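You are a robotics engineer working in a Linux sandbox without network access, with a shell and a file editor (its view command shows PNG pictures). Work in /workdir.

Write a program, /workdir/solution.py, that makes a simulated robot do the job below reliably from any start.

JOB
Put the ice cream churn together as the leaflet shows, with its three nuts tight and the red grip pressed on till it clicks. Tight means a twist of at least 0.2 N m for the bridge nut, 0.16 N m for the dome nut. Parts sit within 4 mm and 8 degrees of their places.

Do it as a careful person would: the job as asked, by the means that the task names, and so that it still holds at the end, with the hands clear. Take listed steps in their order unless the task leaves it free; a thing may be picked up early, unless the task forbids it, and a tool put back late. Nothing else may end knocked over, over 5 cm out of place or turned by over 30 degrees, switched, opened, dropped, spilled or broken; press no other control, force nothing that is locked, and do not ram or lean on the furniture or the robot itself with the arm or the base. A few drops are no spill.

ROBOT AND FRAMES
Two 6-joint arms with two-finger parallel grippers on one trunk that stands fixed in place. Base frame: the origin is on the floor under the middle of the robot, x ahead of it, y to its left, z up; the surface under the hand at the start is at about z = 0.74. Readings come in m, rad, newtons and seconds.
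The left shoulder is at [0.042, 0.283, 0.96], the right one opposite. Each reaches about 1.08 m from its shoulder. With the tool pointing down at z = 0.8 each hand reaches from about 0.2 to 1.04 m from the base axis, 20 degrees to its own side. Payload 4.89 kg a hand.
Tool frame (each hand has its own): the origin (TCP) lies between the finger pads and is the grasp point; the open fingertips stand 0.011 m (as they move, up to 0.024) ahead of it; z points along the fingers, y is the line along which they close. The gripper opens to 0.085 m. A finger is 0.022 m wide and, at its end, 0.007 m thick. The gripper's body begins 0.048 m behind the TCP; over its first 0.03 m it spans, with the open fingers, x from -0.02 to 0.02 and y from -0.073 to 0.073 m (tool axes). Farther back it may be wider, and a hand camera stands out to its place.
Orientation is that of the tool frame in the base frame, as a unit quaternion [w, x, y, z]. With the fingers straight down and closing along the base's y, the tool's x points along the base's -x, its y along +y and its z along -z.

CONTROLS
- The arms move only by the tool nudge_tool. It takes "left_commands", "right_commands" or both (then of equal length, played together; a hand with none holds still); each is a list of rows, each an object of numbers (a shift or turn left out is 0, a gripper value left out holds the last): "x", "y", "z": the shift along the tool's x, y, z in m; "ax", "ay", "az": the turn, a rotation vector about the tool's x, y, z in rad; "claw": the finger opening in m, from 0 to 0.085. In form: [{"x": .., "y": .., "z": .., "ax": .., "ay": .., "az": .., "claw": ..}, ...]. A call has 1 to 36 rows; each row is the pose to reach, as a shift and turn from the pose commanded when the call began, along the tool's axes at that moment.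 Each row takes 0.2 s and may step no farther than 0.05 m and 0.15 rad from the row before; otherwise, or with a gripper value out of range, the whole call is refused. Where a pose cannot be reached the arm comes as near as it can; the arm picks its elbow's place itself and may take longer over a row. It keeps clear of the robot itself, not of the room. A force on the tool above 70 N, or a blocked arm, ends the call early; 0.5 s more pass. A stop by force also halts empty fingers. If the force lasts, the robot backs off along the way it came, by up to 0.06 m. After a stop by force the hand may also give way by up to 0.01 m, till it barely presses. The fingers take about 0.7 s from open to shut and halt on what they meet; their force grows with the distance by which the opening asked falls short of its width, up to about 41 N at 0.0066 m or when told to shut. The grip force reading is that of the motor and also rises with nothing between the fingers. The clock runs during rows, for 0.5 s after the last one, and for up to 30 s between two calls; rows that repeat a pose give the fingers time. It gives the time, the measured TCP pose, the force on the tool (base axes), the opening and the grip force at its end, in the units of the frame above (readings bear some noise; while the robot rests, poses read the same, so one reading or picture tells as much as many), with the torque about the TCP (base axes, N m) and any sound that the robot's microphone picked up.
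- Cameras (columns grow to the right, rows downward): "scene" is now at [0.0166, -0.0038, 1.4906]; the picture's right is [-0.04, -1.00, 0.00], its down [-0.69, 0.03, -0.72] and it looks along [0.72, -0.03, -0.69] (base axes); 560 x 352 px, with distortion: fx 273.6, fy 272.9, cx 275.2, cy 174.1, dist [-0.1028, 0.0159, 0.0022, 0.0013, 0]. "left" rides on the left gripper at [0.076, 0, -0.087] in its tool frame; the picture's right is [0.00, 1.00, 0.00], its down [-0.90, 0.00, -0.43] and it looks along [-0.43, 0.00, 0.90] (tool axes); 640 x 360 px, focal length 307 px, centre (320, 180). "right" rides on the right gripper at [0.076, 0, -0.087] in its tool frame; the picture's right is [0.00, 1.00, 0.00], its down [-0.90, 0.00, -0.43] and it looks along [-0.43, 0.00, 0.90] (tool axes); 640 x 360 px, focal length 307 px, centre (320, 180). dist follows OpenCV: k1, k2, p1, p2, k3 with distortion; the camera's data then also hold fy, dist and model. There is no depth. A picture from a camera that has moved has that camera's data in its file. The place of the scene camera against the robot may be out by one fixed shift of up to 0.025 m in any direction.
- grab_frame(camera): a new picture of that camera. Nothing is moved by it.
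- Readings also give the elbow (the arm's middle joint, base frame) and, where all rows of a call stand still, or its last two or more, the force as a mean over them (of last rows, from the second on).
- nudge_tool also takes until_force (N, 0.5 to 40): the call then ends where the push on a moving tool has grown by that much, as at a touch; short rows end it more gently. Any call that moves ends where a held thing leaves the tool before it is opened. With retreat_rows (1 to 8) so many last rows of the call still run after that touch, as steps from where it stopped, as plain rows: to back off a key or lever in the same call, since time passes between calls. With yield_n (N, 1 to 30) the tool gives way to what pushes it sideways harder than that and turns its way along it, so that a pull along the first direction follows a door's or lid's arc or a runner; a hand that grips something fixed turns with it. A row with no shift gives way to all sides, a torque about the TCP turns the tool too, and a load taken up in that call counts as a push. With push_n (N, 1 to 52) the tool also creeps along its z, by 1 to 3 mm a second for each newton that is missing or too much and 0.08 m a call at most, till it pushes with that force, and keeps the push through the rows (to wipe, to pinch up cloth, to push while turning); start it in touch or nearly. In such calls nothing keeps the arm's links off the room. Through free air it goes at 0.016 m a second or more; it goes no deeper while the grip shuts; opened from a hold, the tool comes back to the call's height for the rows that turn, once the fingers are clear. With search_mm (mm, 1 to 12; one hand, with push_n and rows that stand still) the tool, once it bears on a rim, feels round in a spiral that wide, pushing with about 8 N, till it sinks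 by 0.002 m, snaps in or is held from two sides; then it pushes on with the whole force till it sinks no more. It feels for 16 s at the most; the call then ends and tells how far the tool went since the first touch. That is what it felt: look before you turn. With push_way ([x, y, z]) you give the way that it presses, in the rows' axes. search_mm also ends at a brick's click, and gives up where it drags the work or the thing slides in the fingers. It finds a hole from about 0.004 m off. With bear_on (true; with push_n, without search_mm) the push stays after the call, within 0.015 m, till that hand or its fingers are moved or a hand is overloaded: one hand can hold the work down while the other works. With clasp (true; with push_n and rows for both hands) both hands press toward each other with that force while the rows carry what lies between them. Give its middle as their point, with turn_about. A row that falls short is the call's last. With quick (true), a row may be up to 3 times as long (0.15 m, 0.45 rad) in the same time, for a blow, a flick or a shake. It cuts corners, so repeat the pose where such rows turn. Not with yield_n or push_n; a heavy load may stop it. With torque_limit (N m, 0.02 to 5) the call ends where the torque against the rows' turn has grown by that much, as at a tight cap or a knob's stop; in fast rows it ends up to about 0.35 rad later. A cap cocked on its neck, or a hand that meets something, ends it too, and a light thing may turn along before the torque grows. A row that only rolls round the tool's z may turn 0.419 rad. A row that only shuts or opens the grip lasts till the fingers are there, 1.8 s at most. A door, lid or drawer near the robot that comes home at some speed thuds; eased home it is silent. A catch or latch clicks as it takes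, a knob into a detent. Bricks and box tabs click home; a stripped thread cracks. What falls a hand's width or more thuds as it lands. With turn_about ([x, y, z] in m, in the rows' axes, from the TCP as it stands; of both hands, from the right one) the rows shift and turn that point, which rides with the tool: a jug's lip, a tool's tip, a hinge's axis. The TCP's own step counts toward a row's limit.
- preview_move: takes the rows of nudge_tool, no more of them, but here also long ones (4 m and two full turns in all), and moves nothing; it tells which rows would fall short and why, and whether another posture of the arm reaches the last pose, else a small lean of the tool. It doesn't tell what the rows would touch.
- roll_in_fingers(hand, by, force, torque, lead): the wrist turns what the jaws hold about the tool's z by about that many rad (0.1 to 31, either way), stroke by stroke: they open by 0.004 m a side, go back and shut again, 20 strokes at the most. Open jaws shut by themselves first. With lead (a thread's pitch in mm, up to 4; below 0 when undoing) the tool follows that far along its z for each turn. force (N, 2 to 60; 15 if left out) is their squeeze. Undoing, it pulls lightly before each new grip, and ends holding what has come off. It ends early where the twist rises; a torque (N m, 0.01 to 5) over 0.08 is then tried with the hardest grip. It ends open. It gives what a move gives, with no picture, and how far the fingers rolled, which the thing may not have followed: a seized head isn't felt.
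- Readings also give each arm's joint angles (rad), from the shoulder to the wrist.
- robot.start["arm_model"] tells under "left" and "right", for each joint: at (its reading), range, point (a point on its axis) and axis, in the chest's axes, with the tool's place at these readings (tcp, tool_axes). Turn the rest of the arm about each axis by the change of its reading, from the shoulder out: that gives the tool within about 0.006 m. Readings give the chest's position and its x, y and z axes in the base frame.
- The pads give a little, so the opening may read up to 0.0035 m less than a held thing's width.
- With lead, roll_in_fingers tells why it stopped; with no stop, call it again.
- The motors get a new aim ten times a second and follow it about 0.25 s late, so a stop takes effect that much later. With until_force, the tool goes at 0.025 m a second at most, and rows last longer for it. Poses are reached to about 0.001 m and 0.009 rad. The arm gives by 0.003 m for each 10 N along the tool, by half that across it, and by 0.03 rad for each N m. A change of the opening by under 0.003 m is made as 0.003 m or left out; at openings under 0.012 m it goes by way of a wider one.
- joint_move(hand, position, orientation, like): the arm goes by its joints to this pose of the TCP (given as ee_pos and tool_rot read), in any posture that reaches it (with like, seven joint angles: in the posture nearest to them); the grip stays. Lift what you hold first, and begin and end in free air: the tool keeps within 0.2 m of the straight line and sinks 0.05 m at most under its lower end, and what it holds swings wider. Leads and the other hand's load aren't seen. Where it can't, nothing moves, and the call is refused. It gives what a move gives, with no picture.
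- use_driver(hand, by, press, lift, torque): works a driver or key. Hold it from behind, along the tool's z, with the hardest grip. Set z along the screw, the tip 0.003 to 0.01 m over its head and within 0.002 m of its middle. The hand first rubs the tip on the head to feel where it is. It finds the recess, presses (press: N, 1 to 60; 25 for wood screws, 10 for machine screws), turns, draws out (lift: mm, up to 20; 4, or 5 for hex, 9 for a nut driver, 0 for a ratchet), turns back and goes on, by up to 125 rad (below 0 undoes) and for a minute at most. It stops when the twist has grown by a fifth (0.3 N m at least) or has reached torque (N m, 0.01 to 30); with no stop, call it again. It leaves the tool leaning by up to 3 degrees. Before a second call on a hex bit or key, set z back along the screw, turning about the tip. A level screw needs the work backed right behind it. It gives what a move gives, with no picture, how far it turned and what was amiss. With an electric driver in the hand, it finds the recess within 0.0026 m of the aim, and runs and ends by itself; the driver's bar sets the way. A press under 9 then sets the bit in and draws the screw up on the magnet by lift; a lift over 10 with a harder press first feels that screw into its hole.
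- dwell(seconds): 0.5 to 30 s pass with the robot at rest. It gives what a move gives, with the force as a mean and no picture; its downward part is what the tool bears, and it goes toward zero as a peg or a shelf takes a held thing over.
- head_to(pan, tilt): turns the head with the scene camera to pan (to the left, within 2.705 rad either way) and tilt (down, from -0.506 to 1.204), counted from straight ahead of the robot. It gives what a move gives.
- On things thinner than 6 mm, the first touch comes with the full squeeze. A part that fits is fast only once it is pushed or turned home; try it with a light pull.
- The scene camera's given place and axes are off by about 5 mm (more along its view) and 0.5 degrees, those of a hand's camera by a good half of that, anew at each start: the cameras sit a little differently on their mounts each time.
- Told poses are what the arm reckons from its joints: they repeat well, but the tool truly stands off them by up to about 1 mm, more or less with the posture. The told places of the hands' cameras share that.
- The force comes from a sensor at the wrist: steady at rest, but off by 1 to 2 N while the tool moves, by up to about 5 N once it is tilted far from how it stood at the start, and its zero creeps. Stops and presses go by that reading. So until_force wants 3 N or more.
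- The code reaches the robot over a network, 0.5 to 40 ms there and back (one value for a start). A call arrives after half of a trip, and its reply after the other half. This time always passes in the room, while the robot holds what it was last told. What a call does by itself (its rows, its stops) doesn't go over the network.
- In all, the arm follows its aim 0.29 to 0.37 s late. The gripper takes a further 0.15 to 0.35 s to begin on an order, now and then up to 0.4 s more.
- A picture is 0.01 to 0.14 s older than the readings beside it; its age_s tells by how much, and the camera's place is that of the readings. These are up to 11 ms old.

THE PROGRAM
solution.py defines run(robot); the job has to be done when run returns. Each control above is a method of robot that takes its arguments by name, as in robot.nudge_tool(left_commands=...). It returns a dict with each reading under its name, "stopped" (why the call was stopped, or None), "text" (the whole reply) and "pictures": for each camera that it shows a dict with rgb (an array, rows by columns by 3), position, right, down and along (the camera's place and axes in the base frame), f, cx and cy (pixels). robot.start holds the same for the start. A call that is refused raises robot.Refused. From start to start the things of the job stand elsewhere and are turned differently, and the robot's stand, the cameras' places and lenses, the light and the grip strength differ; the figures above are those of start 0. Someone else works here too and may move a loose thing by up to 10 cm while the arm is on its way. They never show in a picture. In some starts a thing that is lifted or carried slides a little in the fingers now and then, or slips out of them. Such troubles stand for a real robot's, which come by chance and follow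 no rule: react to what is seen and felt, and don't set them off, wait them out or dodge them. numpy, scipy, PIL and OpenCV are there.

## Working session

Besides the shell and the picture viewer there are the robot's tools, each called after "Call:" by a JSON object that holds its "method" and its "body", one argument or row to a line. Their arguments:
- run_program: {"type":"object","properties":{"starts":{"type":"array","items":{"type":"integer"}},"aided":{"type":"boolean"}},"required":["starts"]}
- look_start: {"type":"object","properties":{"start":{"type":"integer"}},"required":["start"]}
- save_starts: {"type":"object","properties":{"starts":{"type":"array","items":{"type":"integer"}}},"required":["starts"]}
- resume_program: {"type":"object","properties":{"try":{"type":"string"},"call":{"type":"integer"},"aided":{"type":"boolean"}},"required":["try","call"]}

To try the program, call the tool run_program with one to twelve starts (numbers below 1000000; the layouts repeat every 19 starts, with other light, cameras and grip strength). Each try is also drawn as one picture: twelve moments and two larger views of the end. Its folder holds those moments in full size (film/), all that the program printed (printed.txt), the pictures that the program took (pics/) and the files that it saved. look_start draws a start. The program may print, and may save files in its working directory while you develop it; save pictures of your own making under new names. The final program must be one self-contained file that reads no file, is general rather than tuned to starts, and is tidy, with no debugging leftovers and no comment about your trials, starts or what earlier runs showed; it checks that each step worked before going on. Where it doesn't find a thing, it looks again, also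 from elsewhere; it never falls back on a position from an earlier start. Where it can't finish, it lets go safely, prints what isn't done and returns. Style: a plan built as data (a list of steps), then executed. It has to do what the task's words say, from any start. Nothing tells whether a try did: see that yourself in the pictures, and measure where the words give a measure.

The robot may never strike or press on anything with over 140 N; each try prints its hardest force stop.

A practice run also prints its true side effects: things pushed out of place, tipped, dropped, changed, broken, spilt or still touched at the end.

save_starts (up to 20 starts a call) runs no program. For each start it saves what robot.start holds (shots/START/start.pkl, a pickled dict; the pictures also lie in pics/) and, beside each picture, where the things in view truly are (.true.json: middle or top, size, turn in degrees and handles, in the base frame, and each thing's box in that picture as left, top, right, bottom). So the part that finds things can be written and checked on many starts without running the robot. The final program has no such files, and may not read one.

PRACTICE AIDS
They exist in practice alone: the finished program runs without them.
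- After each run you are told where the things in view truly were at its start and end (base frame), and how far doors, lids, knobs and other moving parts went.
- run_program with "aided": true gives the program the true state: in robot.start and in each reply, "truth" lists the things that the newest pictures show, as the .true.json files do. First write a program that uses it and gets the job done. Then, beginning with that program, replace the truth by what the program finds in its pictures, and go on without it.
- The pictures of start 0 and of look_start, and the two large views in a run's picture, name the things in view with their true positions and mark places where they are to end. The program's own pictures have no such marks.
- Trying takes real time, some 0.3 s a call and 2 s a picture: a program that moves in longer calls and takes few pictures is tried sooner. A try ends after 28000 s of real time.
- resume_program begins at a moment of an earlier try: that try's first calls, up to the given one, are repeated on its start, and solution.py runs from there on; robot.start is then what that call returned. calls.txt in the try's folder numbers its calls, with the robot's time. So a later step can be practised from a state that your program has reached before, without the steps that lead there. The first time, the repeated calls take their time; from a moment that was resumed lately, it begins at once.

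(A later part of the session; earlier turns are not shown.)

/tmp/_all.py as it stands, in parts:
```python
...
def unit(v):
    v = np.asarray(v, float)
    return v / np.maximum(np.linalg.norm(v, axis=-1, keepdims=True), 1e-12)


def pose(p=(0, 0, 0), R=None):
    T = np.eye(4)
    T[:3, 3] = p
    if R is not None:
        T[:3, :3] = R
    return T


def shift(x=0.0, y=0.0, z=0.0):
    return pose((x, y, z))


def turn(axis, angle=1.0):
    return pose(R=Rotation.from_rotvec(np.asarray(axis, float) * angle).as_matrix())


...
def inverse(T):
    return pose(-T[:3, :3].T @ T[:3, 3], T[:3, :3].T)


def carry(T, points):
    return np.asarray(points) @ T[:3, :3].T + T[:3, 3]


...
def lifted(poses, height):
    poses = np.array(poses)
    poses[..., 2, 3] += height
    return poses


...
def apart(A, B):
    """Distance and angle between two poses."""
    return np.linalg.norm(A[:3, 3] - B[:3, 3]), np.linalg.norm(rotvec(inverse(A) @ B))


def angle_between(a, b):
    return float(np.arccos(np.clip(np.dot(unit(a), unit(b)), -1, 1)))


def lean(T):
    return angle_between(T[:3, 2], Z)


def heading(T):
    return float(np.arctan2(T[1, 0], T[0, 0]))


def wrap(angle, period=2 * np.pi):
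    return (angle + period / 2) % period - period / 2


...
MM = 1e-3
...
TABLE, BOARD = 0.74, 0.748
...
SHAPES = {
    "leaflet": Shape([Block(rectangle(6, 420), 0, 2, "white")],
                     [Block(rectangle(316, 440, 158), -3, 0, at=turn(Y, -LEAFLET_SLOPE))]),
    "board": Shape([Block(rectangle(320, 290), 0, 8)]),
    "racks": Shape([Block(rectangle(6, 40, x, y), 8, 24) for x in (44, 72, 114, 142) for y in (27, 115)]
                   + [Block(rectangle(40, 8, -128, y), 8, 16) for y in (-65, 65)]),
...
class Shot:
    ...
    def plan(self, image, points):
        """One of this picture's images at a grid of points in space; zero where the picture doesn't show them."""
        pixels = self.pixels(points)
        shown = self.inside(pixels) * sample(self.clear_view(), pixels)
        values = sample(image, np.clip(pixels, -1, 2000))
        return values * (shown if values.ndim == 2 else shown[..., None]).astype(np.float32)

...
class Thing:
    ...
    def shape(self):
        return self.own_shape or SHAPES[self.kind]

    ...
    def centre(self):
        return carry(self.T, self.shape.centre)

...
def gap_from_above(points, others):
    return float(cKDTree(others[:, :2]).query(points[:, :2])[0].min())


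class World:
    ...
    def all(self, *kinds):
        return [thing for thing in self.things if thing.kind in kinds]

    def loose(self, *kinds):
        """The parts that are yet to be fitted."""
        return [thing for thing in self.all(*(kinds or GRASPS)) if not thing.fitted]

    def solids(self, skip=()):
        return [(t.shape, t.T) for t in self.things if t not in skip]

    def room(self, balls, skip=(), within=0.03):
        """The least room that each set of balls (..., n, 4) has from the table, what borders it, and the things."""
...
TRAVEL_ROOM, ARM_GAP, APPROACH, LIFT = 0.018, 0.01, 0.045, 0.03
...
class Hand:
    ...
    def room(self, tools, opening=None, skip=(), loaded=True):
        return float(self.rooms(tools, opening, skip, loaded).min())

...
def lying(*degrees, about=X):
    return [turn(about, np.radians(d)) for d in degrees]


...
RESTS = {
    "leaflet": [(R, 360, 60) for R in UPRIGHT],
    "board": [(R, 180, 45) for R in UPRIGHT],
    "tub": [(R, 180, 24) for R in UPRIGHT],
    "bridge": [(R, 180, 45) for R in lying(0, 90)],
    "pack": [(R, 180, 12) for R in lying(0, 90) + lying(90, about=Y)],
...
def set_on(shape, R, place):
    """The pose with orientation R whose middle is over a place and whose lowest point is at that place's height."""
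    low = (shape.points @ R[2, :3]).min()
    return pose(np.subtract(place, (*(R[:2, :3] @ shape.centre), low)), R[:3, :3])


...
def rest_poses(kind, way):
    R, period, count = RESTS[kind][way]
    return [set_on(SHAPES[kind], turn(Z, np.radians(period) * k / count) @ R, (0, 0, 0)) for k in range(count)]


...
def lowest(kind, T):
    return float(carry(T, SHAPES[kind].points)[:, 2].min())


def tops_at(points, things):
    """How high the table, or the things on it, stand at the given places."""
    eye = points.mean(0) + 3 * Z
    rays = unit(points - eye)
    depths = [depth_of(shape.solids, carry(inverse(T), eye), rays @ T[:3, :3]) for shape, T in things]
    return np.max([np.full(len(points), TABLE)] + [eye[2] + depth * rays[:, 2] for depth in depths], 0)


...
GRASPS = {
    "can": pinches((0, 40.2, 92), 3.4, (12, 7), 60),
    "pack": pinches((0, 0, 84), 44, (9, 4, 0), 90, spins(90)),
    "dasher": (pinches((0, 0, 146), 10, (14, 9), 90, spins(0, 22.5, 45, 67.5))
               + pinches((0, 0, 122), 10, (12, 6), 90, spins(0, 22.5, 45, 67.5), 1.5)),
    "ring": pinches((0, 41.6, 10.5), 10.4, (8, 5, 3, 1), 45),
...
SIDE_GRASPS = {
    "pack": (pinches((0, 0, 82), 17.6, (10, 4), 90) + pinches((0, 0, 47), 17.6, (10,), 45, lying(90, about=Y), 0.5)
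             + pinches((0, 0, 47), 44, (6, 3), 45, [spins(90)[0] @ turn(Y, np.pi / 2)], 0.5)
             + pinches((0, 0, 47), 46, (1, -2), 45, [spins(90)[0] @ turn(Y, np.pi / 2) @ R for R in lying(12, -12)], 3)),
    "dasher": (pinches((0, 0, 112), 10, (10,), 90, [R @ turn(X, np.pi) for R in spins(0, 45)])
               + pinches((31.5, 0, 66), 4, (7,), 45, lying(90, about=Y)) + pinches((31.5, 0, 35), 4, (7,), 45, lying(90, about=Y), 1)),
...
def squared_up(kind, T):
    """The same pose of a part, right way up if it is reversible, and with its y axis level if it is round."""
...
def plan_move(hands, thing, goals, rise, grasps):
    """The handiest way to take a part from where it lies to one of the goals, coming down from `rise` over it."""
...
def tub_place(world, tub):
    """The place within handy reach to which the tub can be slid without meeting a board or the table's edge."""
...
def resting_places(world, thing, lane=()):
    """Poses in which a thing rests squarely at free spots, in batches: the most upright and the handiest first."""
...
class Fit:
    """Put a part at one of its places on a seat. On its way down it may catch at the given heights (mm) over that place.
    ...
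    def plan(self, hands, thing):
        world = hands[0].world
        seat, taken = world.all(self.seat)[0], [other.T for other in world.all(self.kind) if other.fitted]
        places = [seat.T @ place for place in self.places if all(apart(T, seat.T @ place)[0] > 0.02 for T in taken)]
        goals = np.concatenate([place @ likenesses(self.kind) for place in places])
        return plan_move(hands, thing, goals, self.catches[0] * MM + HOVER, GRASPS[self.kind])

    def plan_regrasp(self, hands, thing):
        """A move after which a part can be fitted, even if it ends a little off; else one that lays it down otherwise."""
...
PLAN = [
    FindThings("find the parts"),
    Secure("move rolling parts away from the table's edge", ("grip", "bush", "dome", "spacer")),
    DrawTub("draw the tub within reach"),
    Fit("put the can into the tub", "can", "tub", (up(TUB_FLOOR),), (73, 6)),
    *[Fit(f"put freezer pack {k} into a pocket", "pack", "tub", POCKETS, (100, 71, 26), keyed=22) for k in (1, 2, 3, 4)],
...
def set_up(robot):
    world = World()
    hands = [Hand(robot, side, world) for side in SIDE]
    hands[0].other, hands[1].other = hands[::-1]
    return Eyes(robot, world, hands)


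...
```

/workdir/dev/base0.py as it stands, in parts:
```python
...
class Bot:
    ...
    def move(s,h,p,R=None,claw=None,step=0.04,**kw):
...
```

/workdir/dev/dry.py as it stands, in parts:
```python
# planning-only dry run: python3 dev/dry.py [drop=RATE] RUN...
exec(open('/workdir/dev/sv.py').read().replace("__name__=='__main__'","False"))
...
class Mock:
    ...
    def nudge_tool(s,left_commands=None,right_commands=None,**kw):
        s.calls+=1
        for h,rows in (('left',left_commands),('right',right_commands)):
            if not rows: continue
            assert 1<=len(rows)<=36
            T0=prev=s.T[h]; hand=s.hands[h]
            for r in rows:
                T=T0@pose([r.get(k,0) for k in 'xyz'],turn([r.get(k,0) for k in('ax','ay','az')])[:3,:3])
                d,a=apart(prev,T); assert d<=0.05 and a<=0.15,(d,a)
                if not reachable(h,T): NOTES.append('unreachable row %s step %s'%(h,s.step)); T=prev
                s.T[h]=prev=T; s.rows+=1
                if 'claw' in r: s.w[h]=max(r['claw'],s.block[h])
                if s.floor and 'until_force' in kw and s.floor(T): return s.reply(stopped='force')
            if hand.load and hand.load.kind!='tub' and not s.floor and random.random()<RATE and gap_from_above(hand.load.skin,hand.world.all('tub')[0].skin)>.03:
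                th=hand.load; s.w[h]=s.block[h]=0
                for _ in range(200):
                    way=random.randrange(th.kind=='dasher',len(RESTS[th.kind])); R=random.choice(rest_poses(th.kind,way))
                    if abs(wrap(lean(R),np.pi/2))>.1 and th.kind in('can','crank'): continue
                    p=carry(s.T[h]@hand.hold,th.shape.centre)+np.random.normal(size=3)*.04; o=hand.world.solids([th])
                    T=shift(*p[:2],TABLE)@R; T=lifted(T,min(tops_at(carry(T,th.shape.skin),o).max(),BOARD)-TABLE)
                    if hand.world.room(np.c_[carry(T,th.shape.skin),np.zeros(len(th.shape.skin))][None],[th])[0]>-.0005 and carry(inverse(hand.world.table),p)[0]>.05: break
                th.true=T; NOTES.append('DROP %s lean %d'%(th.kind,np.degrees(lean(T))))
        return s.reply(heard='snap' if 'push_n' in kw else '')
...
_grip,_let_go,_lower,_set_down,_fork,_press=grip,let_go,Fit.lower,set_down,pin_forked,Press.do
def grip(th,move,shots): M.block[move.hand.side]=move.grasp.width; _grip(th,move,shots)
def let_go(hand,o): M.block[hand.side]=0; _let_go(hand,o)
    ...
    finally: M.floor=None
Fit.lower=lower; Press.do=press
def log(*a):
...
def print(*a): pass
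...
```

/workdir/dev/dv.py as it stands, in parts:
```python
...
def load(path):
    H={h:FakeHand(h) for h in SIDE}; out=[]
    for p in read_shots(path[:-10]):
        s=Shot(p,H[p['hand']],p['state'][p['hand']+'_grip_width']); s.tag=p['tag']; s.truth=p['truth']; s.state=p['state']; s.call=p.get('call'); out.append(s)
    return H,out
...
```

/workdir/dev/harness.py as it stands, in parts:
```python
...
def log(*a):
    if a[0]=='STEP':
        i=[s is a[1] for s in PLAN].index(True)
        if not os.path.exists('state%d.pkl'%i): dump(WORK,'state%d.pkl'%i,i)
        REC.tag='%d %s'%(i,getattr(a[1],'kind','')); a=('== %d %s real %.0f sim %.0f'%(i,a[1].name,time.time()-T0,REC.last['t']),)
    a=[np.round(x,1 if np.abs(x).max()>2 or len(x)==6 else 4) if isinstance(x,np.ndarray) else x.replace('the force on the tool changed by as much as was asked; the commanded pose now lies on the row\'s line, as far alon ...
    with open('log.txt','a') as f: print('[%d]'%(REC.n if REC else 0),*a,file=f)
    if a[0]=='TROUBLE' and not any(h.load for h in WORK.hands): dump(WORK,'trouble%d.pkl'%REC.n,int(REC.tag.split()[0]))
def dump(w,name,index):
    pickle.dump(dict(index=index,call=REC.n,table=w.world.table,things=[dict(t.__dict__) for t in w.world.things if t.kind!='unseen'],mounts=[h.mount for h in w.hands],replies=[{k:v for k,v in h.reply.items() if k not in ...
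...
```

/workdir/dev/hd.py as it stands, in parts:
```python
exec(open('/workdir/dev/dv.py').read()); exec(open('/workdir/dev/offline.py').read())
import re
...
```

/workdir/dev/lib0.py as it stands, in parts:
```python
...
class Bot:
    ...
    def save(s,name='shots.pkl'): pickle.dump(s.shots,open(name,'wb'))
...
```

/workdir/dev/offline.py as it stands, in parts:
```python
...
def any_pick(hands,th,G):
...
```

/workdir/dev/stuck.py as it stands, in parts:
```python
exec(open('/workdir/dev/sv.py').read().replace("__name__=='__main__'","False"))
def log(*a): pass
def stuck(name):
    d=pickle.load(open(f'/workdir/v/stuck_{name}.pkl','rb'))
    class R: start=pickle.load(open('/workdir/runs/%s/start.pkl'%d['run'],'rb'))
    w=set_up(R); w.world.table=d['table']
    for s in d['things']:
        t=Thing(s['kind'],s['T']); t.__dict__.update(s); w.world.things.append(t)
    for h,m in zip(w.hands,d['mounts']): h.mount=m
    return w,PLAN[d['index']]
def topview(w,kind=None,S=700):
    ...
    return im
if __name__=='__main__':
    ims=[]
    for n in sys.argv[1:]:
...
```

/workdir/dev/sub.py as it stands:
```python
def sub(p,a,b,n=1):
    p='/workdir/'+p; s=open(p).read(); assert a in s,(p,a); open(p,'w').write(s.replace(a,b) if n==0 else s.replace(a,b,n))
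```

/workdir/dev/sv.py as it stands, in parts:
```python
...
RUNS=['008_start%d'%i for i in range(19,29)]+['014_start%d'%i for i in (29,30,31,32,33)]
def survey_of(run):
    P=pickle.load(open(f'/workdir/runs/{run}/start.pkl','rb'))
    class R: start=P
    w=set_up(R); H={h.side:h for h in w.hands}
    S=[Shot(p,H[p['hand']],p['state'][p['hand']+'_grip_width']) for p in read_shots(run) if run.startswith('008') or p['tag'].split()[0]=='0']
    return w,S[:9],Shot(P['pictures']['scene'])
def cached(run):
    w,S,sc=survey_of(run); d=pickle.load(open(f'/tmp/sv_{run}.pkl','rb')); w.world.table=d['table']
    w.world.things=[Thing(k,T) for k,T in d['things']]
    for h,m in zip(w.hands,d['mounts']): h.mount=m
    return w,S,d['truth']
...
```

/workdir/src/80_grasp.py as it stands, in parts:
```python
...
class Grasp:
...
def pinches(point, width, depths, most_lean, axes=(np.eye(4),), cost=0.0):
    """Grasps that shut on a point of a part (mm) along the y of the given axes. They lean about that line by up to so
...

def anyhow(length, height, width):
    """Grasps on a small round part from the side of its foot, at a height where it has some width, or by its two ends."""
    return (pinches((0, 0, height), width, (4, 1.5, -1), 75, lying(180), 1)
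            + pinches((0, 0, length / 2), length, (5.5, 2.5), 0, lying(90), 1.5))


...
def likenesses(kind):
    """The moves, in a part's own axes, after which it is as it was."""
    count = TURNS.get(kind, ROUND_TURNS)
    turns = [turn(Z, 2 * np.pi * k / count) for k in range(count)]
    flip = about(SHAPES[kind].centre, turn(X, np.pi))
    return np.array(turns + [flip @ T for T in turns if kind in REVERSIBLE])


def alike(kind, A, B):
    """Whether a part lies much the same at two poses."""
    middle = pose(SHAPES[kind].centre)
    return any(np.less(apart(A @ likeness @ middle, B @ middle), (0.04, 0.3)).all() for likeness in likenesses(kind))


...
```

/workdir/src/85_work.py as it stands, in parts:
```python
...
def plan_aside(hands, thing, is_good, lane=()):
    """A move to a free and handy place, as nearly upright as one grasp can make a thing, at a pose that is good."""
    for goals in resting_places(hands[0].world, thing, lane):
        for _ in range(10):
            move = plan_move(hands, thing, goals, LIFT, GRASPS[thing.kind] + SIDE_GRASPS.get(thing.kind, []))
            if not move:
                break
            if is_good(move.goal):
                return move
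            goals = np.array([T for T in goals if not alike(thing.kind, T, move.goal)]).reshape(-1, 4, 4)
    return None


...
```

```bash
cd /workdir; python3 - <<'EOF'
import glob,re
for f in sorted(glob.glob('runs/01[1-8]_*/log.txt')):
    L=open(f).read().split('\n'); g=loc=None
    for i,l in enumerate(L):
        m=re.match(r'\[(\d+)\] gripped',l)
        if m: g=int(m[1])
        m=re.match(r'\[\d+\] locate (\w+) \S+ \S+ \[([^\]]*)\] (\d+)',l)
        if m: loc=(m[1],[float(x) for x in m[2].split()],m[3])
        m=re.match(r'\[(\d+)\] LOST(.*)',l)
        if m:
            nx=[re.match(r'\[\d+\] locate (\w+) \S+ \S+ \[([^\]]*)\] (\d+)',x) for x in L[i:]]; nx=[x for x in nx if x][:1]
            d=[round((float(a)-b)*1e3) for a,b in zip(nx[0][2].split(),loc[1])] if nx else None
            print(f[5:16],loc[0],'call+%d'%(int(m[1])-g),'moved',d,'lean',loc[2],'->',nx and nx[0][3],re.sub(r'\s+',' ',m[2])[:110])
EOF
```

```text
014_start31 nut call+3 moved [0, 107, 0] lean 0 -> 0  {'stopped': 'stopped in row 7 (right hand): the held thing left the tool; the commanded pose is now the measu
014_start31 nut call+2 moved [0, 153, -8] lean 0 -> 0  {'stopped': 'stopped in row 8 (right hand): the held thing left the tool; the commanded pose is now the measu
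014_start38 pack call+2 moved [-2, -6, 0] lean 0 -> 0  {'stopped': 'stopped in row 1 (left hand): the held thing left the tool; the commanded pose is now the measur
014_start38 bush call+1 moved [2, 0, -1] lean 0 -> 0  {'stopped': 'stopped in row 6 (right hand): the held thing left the tool; the commanded pose is now the measu
014_start38 bush call+2 moved [0, 79, 3] lean 0 -> 88  {'stopped': 'stopped in row 5 (right hand): the held thing left the tool; the commanded pose is now the measu
014_start38 crank call+2 moved [-6, 24, 1] lean 0 -> 0  {'stopped': 'stopped in row 4 (right hand): the held thing left the tool; the commanded pose is now the measu
016_start34 pack call+2 moved [-4, 4, 1] lean 90 -> 90  {'stopped': 'stopped in row 4 (left hand): the held thing left the tool; the commanded pose is now the measur
016_start36 bush call+2 moved [-1, 3, 0] lean 180 -> 180  {'stopped': 'stopped in row 8 (right hand): the held thing left the tool; the commanded pose is now the measu
016_start36 bush call+2 moved [1, 0, 1] lean 180 -> 180  {'stopped': 'stopped in row 5 (right hand): the held thing left the tool; the commanded pose is now the measu
016_start36 bush call+2 moved None lean 180 -> []  {'stopped': 'stopped in row 5 (right hand): the held thing left the tool; the commanded pose is now the measu
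016_start48 ring call+193 moved [21, 36, 0] lean 0 -> 0  {'stopped': 'stopped in row 16 (left hand): the held thing left the tool; the commanded pose is now the measu
016_start50 bridge call+2 moved None lean 0 -> []  {'stopped': 'stopped in row 1 (left hand): the held thing left the tool; the commanded pose is now the measur
018_start53 pack call+1 moved [0, -2, 0] lean 0 -> 0  {'stopped': 'stopped in row 6 (left hand): the held thing left the tool; the commanded pose is now the measur
018_start53 pack call+1 moved [1, -2, 0] lean 0 -> 0  {'stopped': 'stopped in row 6 (left hand): the held thing left the tool; the commanded pose is now the measur
018_start55 ring call+3 moved [-9, 4, 0] lean 0 -> 0  {'stopped': 'stopped in row 7 (left hand): the held thing left the tool; the commanded pose is now the measur
018_start60 bridge call+1 moved [2, 0, 2] lean 0 -> 0  {'stopped': 'stopped in row 6 (left hand): the held thing left the tool; the commanded pose is now the measur
018_start62 bridge call+2 moved [41, -54, -4] lean 0 -> 2  {'stopped': 'stopped in row 14 (left hand): the held thing left the tool; the commanded pose is now the measu
018_start65 ring call+3 moved [-8, 0, 0] lean 0 -> 0  {'stopped': 'stopped in row 10 (left hand): the held thing left the tool; the commanded pose is now the measu
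```

```bash
cd /workdir; export OMP_NUM_THREADS=1; cat > dev/drops.py <<'EOF'
# sample drop poses and see whether any grasp exists
exec(open('/workdir/dev/stuck.py').read().replace("__name__=='__main__':\n    ims","False:\n    ims"))
exec('def why'+open('/workdir/dev/offline.py').read().split('def why')[1].split('def log')[0])
import random,collections
def cases(N,seed=0):
  random.seed(seed); np.random.seed(seed)
  for run in RUNS:
    w,S,tr=cached(run); W=w.world; tub=W.all('tub')[0]; tub.T=tub_place(W,tub)
    for t in W.things: t.margin={'board':0,'leaflet':.01,'racks':MM,'holders':MM,'tub':0}.get(t.kind,3*MM)
    fixed=[t for t in W.things if t.kind not in GRASPS]
    for th in W.loose():
        W.things=fixed+[th]; T0=th.T; c0=th.centre; th.margin=0
        for n in range(N):
            for _ in range(200):
                way=random.randrange(th.kind=='dasher',len(RESTS[th.kind])); R=random.choice(rest_poses(th.kind,way))
                if th.kind in('bridge','ring','lid','crank','can') and random.random()<.7: R=set_on(th.shape,turn(Z,np.random.normal()*.3)@squared_up(th.kind,T0),(0,0,0))
                if abs(wrap(lean(R),np.pi/2))>.1 and th.kind in('can','crank'): continue
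                p=c0+unit((tub.centre-c0)*(1,1,0))*random.uniform(0,.16)+np.random.normal(size=3)*.025; o=W.solids([th])
                T=shift(*p[:2],TABLE)@R; T=lifted(T,min(tops_at(carry(T,th.shape.skin),o).max(),BOARD)-TABLE)
                if W.room(np.c_[carry(T,th.shape.skin),np.zeros(len(th.shape.skin))][None],[th])[0]>-.0005 and carry(inverse(W.table),p)[0]>.02 and gap_from_above(carry(T,th.shape.skin),tub.skin)>.001 and np.linalg.norm((p-tub.centre)[:2])>.09: break
            th.T=squared_up(th.kind,T); yield run,w,th
        th.T=T0
if __name__=='__main__':
  n=collections.Counter(); bad=collections.Counter()
  for run,w,th in cases(int(sys.argv[1])):
    r=any_pick(w.hands,th,GRASPS[th.kind]+SIDE_GRASPS.get(th.kind,[])); n[th.kind]+=1
    if not r.startswith('ok'):
        bad[th.kind]+=1; print(run[-2:],th.kind,th.centre.round(2),th.T[2,:3].round(1),'tubgap %.0f'%(1e3*gap_from_above(th.skin,w.world.all('tub')[0].skin)),r[:60],flush=True)
  print({k:'%d/%d'%(bad[k],n[k]) for k in n})
EOF
time timeout 570 python3 dev/drops.py 2 2>&1 | cut -c1-150
```

```text
19 ring [0.74 0.12 0.75] [0. 0. 1.] tubgap 1 blocked: -7mm grip[-6. 20. 11.] ['tub'] | -13mm grip[  8. -2
20 bridge [0.65 0.28 0.76] [0. 1. 0.] tubgap 119 unreachable
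20 ring [0.71 0.19 0.75] [ 0.  0. -1.] tubgap 73 blocked: -307mm arm25 room[0.659 0.286 0.491] | -307mm arm25
20 ring [0.72 0.18 0.75] [ 0.  0. -1.] tubgap 65 blocked: -308mm arm25 room[0.664 0.275 0.49 ] | -308mm arm25
23 ring [0.75 0.17 0.75] [ 0.  0. -1.] tubgap 64 unreachable
24 bridge [0.68 0.1  0.76] [0. 1. 0.] tubgap 33 unreachable
24 ring [0.72 0.11 0.75] [ 0.  0. -1.] tubgap 13 blocked: -266mm arm25 room[0.759 0.279 0.532] | -266mm arm25
25 bridge [0.71 0.27 0.76] [0. 1. 0.] tubgap 200 unreachable
26 lid [0.71 0.3  0.76] [ 0.  0. -1.] tubgap 224 blocked: -321mm arm25 room[0.619 0.309 0.477] | -321mm arm25
26 lid [0.72 0.33 0.76] [ 0.  0. -1.] tubgap 251 blocked: -316mm arm25 room[0.641 0.398 0.482] | -316mm arm25
27 lid [0.76 0.21 0.76] [ 0.  0. -1.] tubgap 101 unreachable
27 ring [0.76 0.2  0.75] [ 0.  0. -1.] tubgap 92 blocked: -282mm arm25 room[0.751 0.354 0.516] | -282mm arm25
27 spacer [ 0.74 -0.13  0.76] [1. 0. 0.] tubgap 5 blocked: -20mm grip[  0.  24. -82.] ['tub'] | -20mm grip[ -0
27 nut [ 0.71 -0.17  0.76] [ 0.  0. -1.] tubgap 12 blocked: -22mm grip[  0.  24. -82.] ['tub'] | -22mm grip[  0
28 bridge [0.66 0.3  0.76] [0. 1. 0.] tubgap 79 unreachable
28 ring [0.75 0.16 0.75] [ 0.  0. -1.] tubgap 7 unreachable
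29 bridge [0.73 0.21 0.76] [0. 1. 0.] tubgap 42 unreachable
29 ring [0.77 0.23 0.75] [ 0.  0. -1.] tubgap 42 blocked: -278mm arm25 room[0.761 0.384 0.52 ] | -278mm arm25
30 lid [0.71 0.3  0.76] [ 0.  0. -1.] tubgap 155 blocked: -320mm arm25 room[0.618 0.299 0.478] | -320mm arm25
31 bridge [0.65 0.21 0.76] [0. 1. 0.] tubgap 12 unreachable
31 ring [0.77 0.2  0.75] [ 0.  0. -1.] tubgap 22 unreachable
{'bridge': '6/30', 'lid': '4/30', 'ring': '9/30', 'pack': '0/120', 'can': '0/30', 'dasher': '0/30', 'crank': '0/30', 'grip': '0/30', 'bush': '0/30', '
real	1m10.918s
user	1m10.169s
sys	0m0.736s
```

```bash
cd /workdir; export OMP_NUM_THREADS=1; python3 - <<'EOF'
exec(open('/workdir/dev/sub.py').read())
sub('dev/dry.py',"""            if hand.load and hand.load.kind!='tub' and not s.floor and random.random()<RATE and gap_from_above(hand.load.skin,hand.world.all('tub')[0].skin)>.03:
                th=hand.load; s.w[h]=s.block[h]=0
""","""            if hand.load and hand.load.kind!='tub' and s.drop is not None:
                th=hand.load; s.w[h]=s.block[h]=0; c0=s.drop; s.drop=None; tub=hand.world.all('tub')[0]
""")
sub('dev/dry.py',"""                    if abs(wrap(lean(R),np.pi/2))>.1 and th.kind in('can','crank'): continue
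                    p=carry(s.T[h]@hand.hold,th.shape.centre)+np.random.normal(size=3)*.04;""","""                    if abs(wrap(lean(R),np.pi/2))>.1 and th.kind in('can','crank') or th.kind in('ring','lid','bridge') and way: continue
                    p=c0+unit((tub.centre-c0)*(1,1,0))*random.uniform(0,.14)+np.random.normal(size=3)*.025
                    if np.linalg.norm((p-tub.centre)[:2])<.125+th.shape.radius/2: continue
                   """)
sub('dev/dry.py',"""M.block[move.hand.side]=move.grasp.width; _grip(th,move,shots)""","""M.block[move.hand.side]=move.grasp.width; _grip(th,move,shots); M.drop=th.centre if random.random()<RATE and th.kind!='tub' else None""")
sub('dev/dry.py',"'DROP %s lean %d'%(th.kind,np.degrees(lean(T)))","'DROP %s %d'%(th.kind,np.degrees(lean(T)))")
EOF
(for s in 2 3; do python3 -u dev/dry.py drop=0.3 seed=$s; done > v/dry.txt 2>&1 &) ; sleep 570; cat > dev/dryshow.sh <<'EOF'
sed -E 's/[0-9]+:(move|steady|towed)[^;]*(;|$)//g; s/[0-9]+:TROUBLE the [a-z]+ has slipped out of the fingers;//g; s/ \[[^]]*\]//g; s/ +/ /g; s/calls.*\|//' /workdir/v/dry.txt | cut -c1-${W:-420}
EOF
bash dev/dryshow.sh
```

```text
(no output)
```

```bash
cd /workdir; cat v/dry.txt | head; ps aux | grep dry.py | head -3
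```

```text
agent    18055  0.0  0.0   4320  2620 ?        S    16:28   0:00 grep dry.py
```

```bash
cd /workdir; export OMP_NUM_THREADS=1; kill -INT 17786; sleep 2; pkill -f "for s in"; pkill -f dry.py; sleep 1; pkill -f dry.py; tail -32 v/dry.txt | grep -v "^ *[~^]" | cut -c1-170; timeout 100 python3 -u dev/dry.py v drop=0.3 seed=2 008_start19 | grep -E "STEP|aside|TROUBLE" | cut -c1-80 | tail -22
```

```text
Terminated                 python3 -u dev/dry.py drop=0.3 seed=$s
STEP Fit(name='put freezer pack 1 into a pocket', kind='pack', seat='tub', place
TROUBLE the pack has slipped out of the fingers
STEP Fit(name='put freezer pack 1 into a pocket', kind='pack', seat='tub', place
STEP Fit(name='put freezer pack 2 into a pocket', kind='pack', seat='tub', place
STEP Fit(name='put freezer pack 3 into a pocket', kind='pack', seat='tub', place
TROUBLE the pack has slipped out of the fingers
STEP Fit(name='put freezer pack 3 into a pocket', kind='pack', seat='tub', place
aside pack 0 [0.67 0.54 0.74]
STEP Fit(name='put freezer pack 4 into a pocket', kind='pack', seat='tub', place
STEP Fit(name='put the dasher into the can', kind='dasher', seat='can', places=(
STEP Fit(name='put the rim ring on the can', kind='ring', seat='can', places=(ar
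TROUBLE the ring has slipped out of the fingers
STEP Fit(name='put the rim ring on the can', kind='ring', seat='can', places=(ar
TROUBLE the ring has slipped out of the fingers
STEP Fit(name='put the rim ring on the can', kind='ring', seat='can', places=(ar
TROUBLE the ring has slipped out of the fingers
STEP Fit(name='put the rim ring on the can', kind='ring', seat='can', places=(ar
STEP Fit(name='put the lid on the ring', kind='lid', seat='ring', places=(array(
STEP Fit(name='put the bridge on the studs', kind='bridge', seat='tub', places=(
STEP Fit(name='put a bridge nut on its stud', kind='nut', seat='tub', places=(ar
TROUBLE the nut has slipped out of the fingers
STEP Fit(name='put a bridge nut on its stud', kind='nut', seat='tub', places=(ar
```

```bash
cd /workdir; export OMP_NUM_THREADS=1; sed -i '1a import faulthandler,os; os.environ.get("FH") and faulthandler.dump_traceback_later(int(os.environ["FH"]),repeat=True)' dev/dry.py; FH=45 timeout 150 python3 -u dev/dry.py v drop=0.3 seed=2 008_start19 2>&1 | tail -62 | cut -c1-130 | grep -v "numpy\|scipy"
```

```text
locate nut 0.7 0.7 [ 0.612 -0.241  0.749] 0 0.7403
move right 0.0 [0, 0]
pregrasp nut 0.7 [0. 0. 0. 0. 0. 0.]
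gripped None 27.2 27.2 [ 0.  0. -0. -0.  0. -0.] [0 0 0]
LOST {}
TROUBLE the nut has slipped out of the fingers
STEP Fit(name='put a bridge nut on its stud', kind='nut', seat='tub', places=(array([[1.   , 0.   , 0.   , 0.103],
       [0.   , 1.   , 0.   , 0.   ]
search nut 0.18 0.7
locate nut 0.7 0.7 [ 0.639 -0.103  0.749] 180 0.74
Timeout (0:00:45)!
Thread 0x00007f3f85705780 (most recent call first):
  File "/tmp/_all.py", line 871 in floor_at
  File "/tmp/_all.py", line 885 in free_places
  File "/tmp/_all.py", line 1952 in resting_places
  File "/tmp/_all.py", line 1973 in plan_aside
  File "/tmp/_all.py", line 2225 in plan_regrasp
  File "/tmp/_all.py", line 2251 in fetch
  File "/tmp/_all.py", line 2188 in do
  File "/tmp/_all.py", line 2483 in attempt
  File "/tmp/_all.py", line 2496 in carry_out
  File "/workdir/dev/dry.py", line 87 in <module>
locate nut 0.7 0.7 [ 0.717 -0.192  0.756] 0 0.7475
Timeout (0:00:45)!
Thread 0x00007f3f85705780 (most recent call first):
  File "/tmp/_all.py", line 398 in joints_for
  File "/tmp/_all.py", line 1758 in strain
  File "/tmp/_all.py", line 1806 in plan_move
  File "/tmp/_all.py", line 1975 in plan_aside
  File "/tmp/_all.py", line 2231 in frees
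  File "/tmp/_all.py", line 1978 in plan_aside
  File "/tmp/_all.py", line 1993 in clear_away
  File "/tmp/_all.py", line 2234 in <genexpr>
  File "/tmp/_all.py", line 2234 in make_room
  File "/tmp/_all.py", line 2253 in fetch
  File "/tmp/_all.py", line 2188 in do
  File "/tmp/_all.py", line 2483 in attempt
  File "/tmp/_all.py", line 2496 in carry_out
  File "/workdir/dev/dry.py", line 87 in <module>
aside nut 0 [ 0.67  -0.195  0.748]
pregrasp nut 0.7 [0. 0. 0. 0. 0. 0.]
gripped None 27.2 27.2 [-0.  0. -0. -0. -0. -0.] [0 0 0]
LOST {}
TROUBLE the nut has slipped out of the fingers
STEP Fit(name='put a bridge nut on its stud', kind='nut', seat='tub', places=(array([[1.   , 0.   , 0.   , 0.103],
       [0.   , 1.   , 0.   , 0.   ]
search nut 0.18 0.7
locate nut 0.7 0.7 [ 0.698 -0.171  0.761] 90 0.747
move right 1.4 [30, 60]
pregrasp nut 0.7 [0. 0. 0. 0. 0. 0.]
gripped None 27.2 27.2 [ 0.  0.  0. -0.  0.  0.] [0 0 0]
seat tub 0.7 [0. 0. 0. 0. 0. 0.] [0.695 0.065 0.739]
peck force 10.3 [-1.871  2.958  0.    -0.     0.    -0.   ] [0 0 0]
peck force 4.2 [ 0. -0.  0. -0.  0. -0.] [0 0 0]
confirm nut 0.7 [0. 0. 0. 0. 0. 0.]
STEP Tighten(name='tighten that bridge nut', kind='nut', twist=0.3, height=7.5, on_shaft=False)
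seat nut 0.7 [0. 0. 0. 0. 0. 0.] [0.595 0.088 0.895]
rolled {} [-0.  0. -0. -0. -0. -0.] [0 0 0]
confirm nut 0.7 [0. 0. 0. 0. 0. 0.]
STEP Fit(name='put the other bridge nut on its stud', kind='nut', seat='tub', places=(array([[1.   , 0.   , 0.   , 0.103],
       [0.   , 1.   , 0.   
locate nut 0.7 0.7 [ 0.639 -0.103  0.749] 180 0.74
```

```bash
cd /workdir; export OMP_NUM_THREADS=1; python3 - <<'EOF'
exec(open('/workdir/dev/sub.py').read())
sub('dev/dry.py',"Fit.lower=lower;","""_mr=Fit.make_room
def make_room(s,eyes,th):
    M.nr=getattr(M,'nr',0)+1; NOTES.append('ROOM%d %s %d'%(M.nr,th.kind,np.degrees(lean(th.T))))
    pickle.dump(dict(index=M.step,table=w.world.table,things=[dict(t.__dict__) for t in w.world.things],mounts=[h.mount for h in w.hands],aims=[h.aim for h in w.hands],run=run),open('/workdir/v/stuck_%s_%d_%d.pkl'%(run[-2:],SEED,M.nr),'wb'))
    if 'noroom' in sys.argv: M.tr=2; raise RuntimeError('room')
    return _mr(s,eyes,th)
Fit.make_room=make_room
Fit.lower=lower;""")
EOF
timeout 150 python3 -u dev/dry.py noroom drop=0.3 seed=2 008_start19 | cut -c1-60; cat > /tmp/a.py <<'EOF'
exec(open('/workdir/dev/drops.py').read().split('import random')[0])
w,s=stuck('19_2_1'); th=[t for t in w.world.loose('nut') if lean(t.T)>2][0]
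print(any_pick(w.hands,th,GRASPS['nut']+SIDE_GRASPS['nut']))
for goals in resting_places(w.world,th):
    t=time.time(); m=plan_move(w.hands,th,goals,LIFT,GRASPS['nut']+SIDE_GRASPS['nut'])
    print(len(goals),round(np.degrees(lean(goals[0]))),m and (m.hand.side,m.goal[:3,3]),round(time.time()-t,1))
for g in SIDE_GRASPS['nut'][::3]:
    print(round(np.degrees(angle_between((th.T@g.at)[:3,2],-Z))),any_pick(w.hands,th,[g])[:90])
EOF
python3 /tmp/a.py
```

```text
008_start19 FAILED put a bridge nut on its stud 108s calls 2
ok right lean 0 cost 1.0
36 0 None 0.8
60 0 None 0.8
864 90 None 2.3
1440 90 None 3.4
864 180 ('right', array([ 0.64 , -0.12 ,  0.758])) 0.5
1440 180 ('left', array([0.73 , 0.525, 0.758])) 0.9
75 blocked: -110mm arm25 room[0.391 0.043 0.688] | -110mm arm25 room[ 0.362 -0.179  0.688]
75 blocked: -26mm grip[-45.  -8. -94.] room[ 0.719 -0.194  0.731] | -99mm arm25 room[0.514 0.
60 blocked: -34mm arm25 room[0.387 0.047 0.764] | -34mm arm25 room[ 0.357 -0.182  0.764]
60 blocked: -19mm grip[-45.  -8. -94.] ['nut'] | -26mm arm25 room[0.453 0.122 0.772]
45 blocked: -4mm grip[10. 18. 22.] room[ 0.629 -0.086  0.737] | -4mm grip[10. 19. 22.] room[ 
45 blocked: -4mm grip[-10.  18.  22.] room[ 0.653 -0.089  0.737] | -26mm arm27 ['dasher']
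30 blocked: -3mm grip[10. 18. 22.] room[ 0.627 -0.087  0.738] | -3mm grip[10. 19. 22.] room[ 
30 blocked: -4mm grip[ -8.  61. -73.] ['tub'] | -15mm grip[-45.   8. -94.] ['tub']
15 blocked: -0mm grip[10. 18. 22.] room[ 0.625 -0.087  0.741] | -0mm grip[10. 18. 22.] room[ 
15 blocked: -0mm grip[-10.  19.  22.] room[ 0.643 -0.082  0.741] | -0mm grip[-10.  19.  22.] 
0 ok right lean 0 cost 1.0
0 ok right lean 0 cost 1.0
15 blocked: -0mm grip[-10.  18.  22.] room[ 0.643 -0.082  0.741] | -0mm grip[-10.  18.  22.] 
15 blocked: -0mm grip[10. 18. 22.] room[ 0.625 -0.087  0.741] | -0mm grip[10. 18. 22.] room[ 
30 blocked: -4mm grip[ -8.  61. -73.] ['tub'] | -15mm grip[-45.   8. -94.] ['tub']
30 blocked: -3mm grip[10. 18. 22.] room[ 0.627 -0.087  0.738] | -3mm grip[10. 18. 22.] room[ 
45 blocked: -4mm grip[-10.  19.  22.] room[ 0.653 -0.089  0.737] | -26mm arm27 ['dasher']
45 blocked: -4mm grip[10. 18. 22.] room[ 0.629 -0.086  0.737] | -4mm grip[10. 18. 22.] room[ 
60 blocked: -19mm grip[-45.  -8. -94.] ['nut'] | -26mm arm25 room[0.453 0.122 0.772]
60 blocked: -34mm arm25 room[0.387 0.047 0.764] | -34mm arm25 room[ 0.357 -0.182  0.764]
75 blocked: -26mm grip[-45.  -8. -94.] room[ 0.719 -0.194  0.731] | -99mm arm25 room[0.514 0.
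75 blocked: -110mm arm25 room[0.391 0.043 0.688] | -110mm arm25 room[ 0.362 -0.179  0.688]
90 unreachable
90 unreachable
```

```bash
cd /workdir; export OMP_NUM_THREADS=1; cat > dev/chain.py <<'EOF'
# chain.py kind way|-1 : can a dropped part be fitted via regrasps?
exec(open('/workdir/dev/drops.py').read().split('import random')[0])
import random
def state_at(run,kind):
    w,S,tr=cached(run); W=w.world; tub=W.all('tub')[0]; tub.T=pose(tub_place(W,tub)[:3,3])@turn(Z,heading(tub.T))
    for t in W.things: t.margin={'board':0,'leaflet':.01,'racks':MM,'holders':MM,'tub':0}.get(t.kind,3*MM)
    for s in PLAN:
        if isinstance(s,Fit):
            th=W.loose(s.kind)[0]
            if s.kind==kind: return w,s,th
            seat=W.all(s.seat)[0]; th.T=seat.T@s.places[len([t for t in W.all(s.kind) if t.fitted])]; th.fitted=True; th.margin=0
seed=int(os.environ.get('SEED',0))
for spec in sys.argv[1:]:
  kind,way=spec.split(':'); out=[]; t0=time.time()
  for run in RUNS[seed%2::2]:
    random.seed(seed+int(run[-2:])); np.random.seed(seed+int(run[-2:]))
    w,s,th=state_at(run,kind); W=w.world; tub=W.all('tub')[0]; c0=th.centre; th.margin=0
    for _ in range(300):
        R=random.choice(rest_poses(kind,int(way))); p=c0+unit((tub.centre-c0)*(1,1,0))*random.uniform(0,.12)+np.random.normal(size=3)*.025; o=W.solids([th])
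        T=shift(*p[:2],TABLE)@R; T=lifted(T,min(tops_at(carry(T,th.shape.skin),o).max(),BOARD)-TABLE)
        if W.room(np.c_[carry(T,th.shape.skin),np.zeros(len(th.shape.skin))][None],[th])[0]>-.0005 and carry(inverse(W.table),p)[0]>.04 and np.linalg.norm((p-tub.centre)[:2])>.125+th.shape.radius/2: break
    th.T=squared_up(kind,T); txt=run[-2:]+':'
    for n in range(4):
        if s.plan(w.hands,th): txt+='ok'; break
        m=s.plan_regrasp(w.hands,th)
        if not m: txt+='STUCK'; break
        th.T=squared_up(kind,m.goal); txt+='%d>'%round(np.degrees(lean(th.T)))
    else: txt+='LOOP'
    if not txt.endswith('ok'): pickle.dump(dict(index=[x is s for x in PLAN].index(True),table=W.table,things=[dict(t.__dict__) for t in W.things],mounts=[h.mount for h in w.hands],run=run),open('/workdir/v/stuck_%s%s_%s.pkl'%(kind,way,run[-2:]),'wb'))
    out.append(txt)
  print(spec,'%ds'%(time.time()-t0),' '.join(out),flush=True)
EOF
timeout 570 python3 dev/chain.py nut:1 bush:1 dome:1 grip:1
```

```text
nut:1 329s 19:STUCK 21:STUCK 23:90>ok 25:STUCK 27:STUCK 29:STUCK 31:STUCK 33:STUCK
```

```bash
cd /workdir; export OMP_NUM_THREADS=1; python3 - <<'EOF'
exec(open('/workdir/dev/sub.py').read())
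sub('src/80_grasp.py','''def anyhow(length, height, width):
    """Grasps on a small round part from the side of its foot, at a height where it has some width, or by its two ends."""
    return (pinches((0, 0, height), width, (4, 1.5, -1), 75, lying(180), 1)
''','''def by_corners(grasps):
    """The same grasps with the pads' corners, which get lower than their middles when the fingers lean."""
    return [Grasp(grasp.at @ shift(x * MM), grasp.width, grasp.cost + 1.5) for grasp in grasps for x in (6, -6)]


def anyhow(length, height, width):
    """Grasps on a small round part from the side of its foot, at a height where it has some width, or by its two ends."""
    return (pinches((0, 0, height), width, (4, 1.5, -1), 75, lying(180), 1)
            + by_corners(pinches((0, 0, height), width, (1,), 60, lying(180), 1))
''')
EOF
timeout 570 python3 dev/chain.py nut:1 bush:1 dome:1 grip:1
```

```text
nut:1 92s 19:90>ok 21:90>ok 23:90>ok 25:90>ok 27:STUCK 29:90>90>ok 31:90>ok 33:90>ok
```

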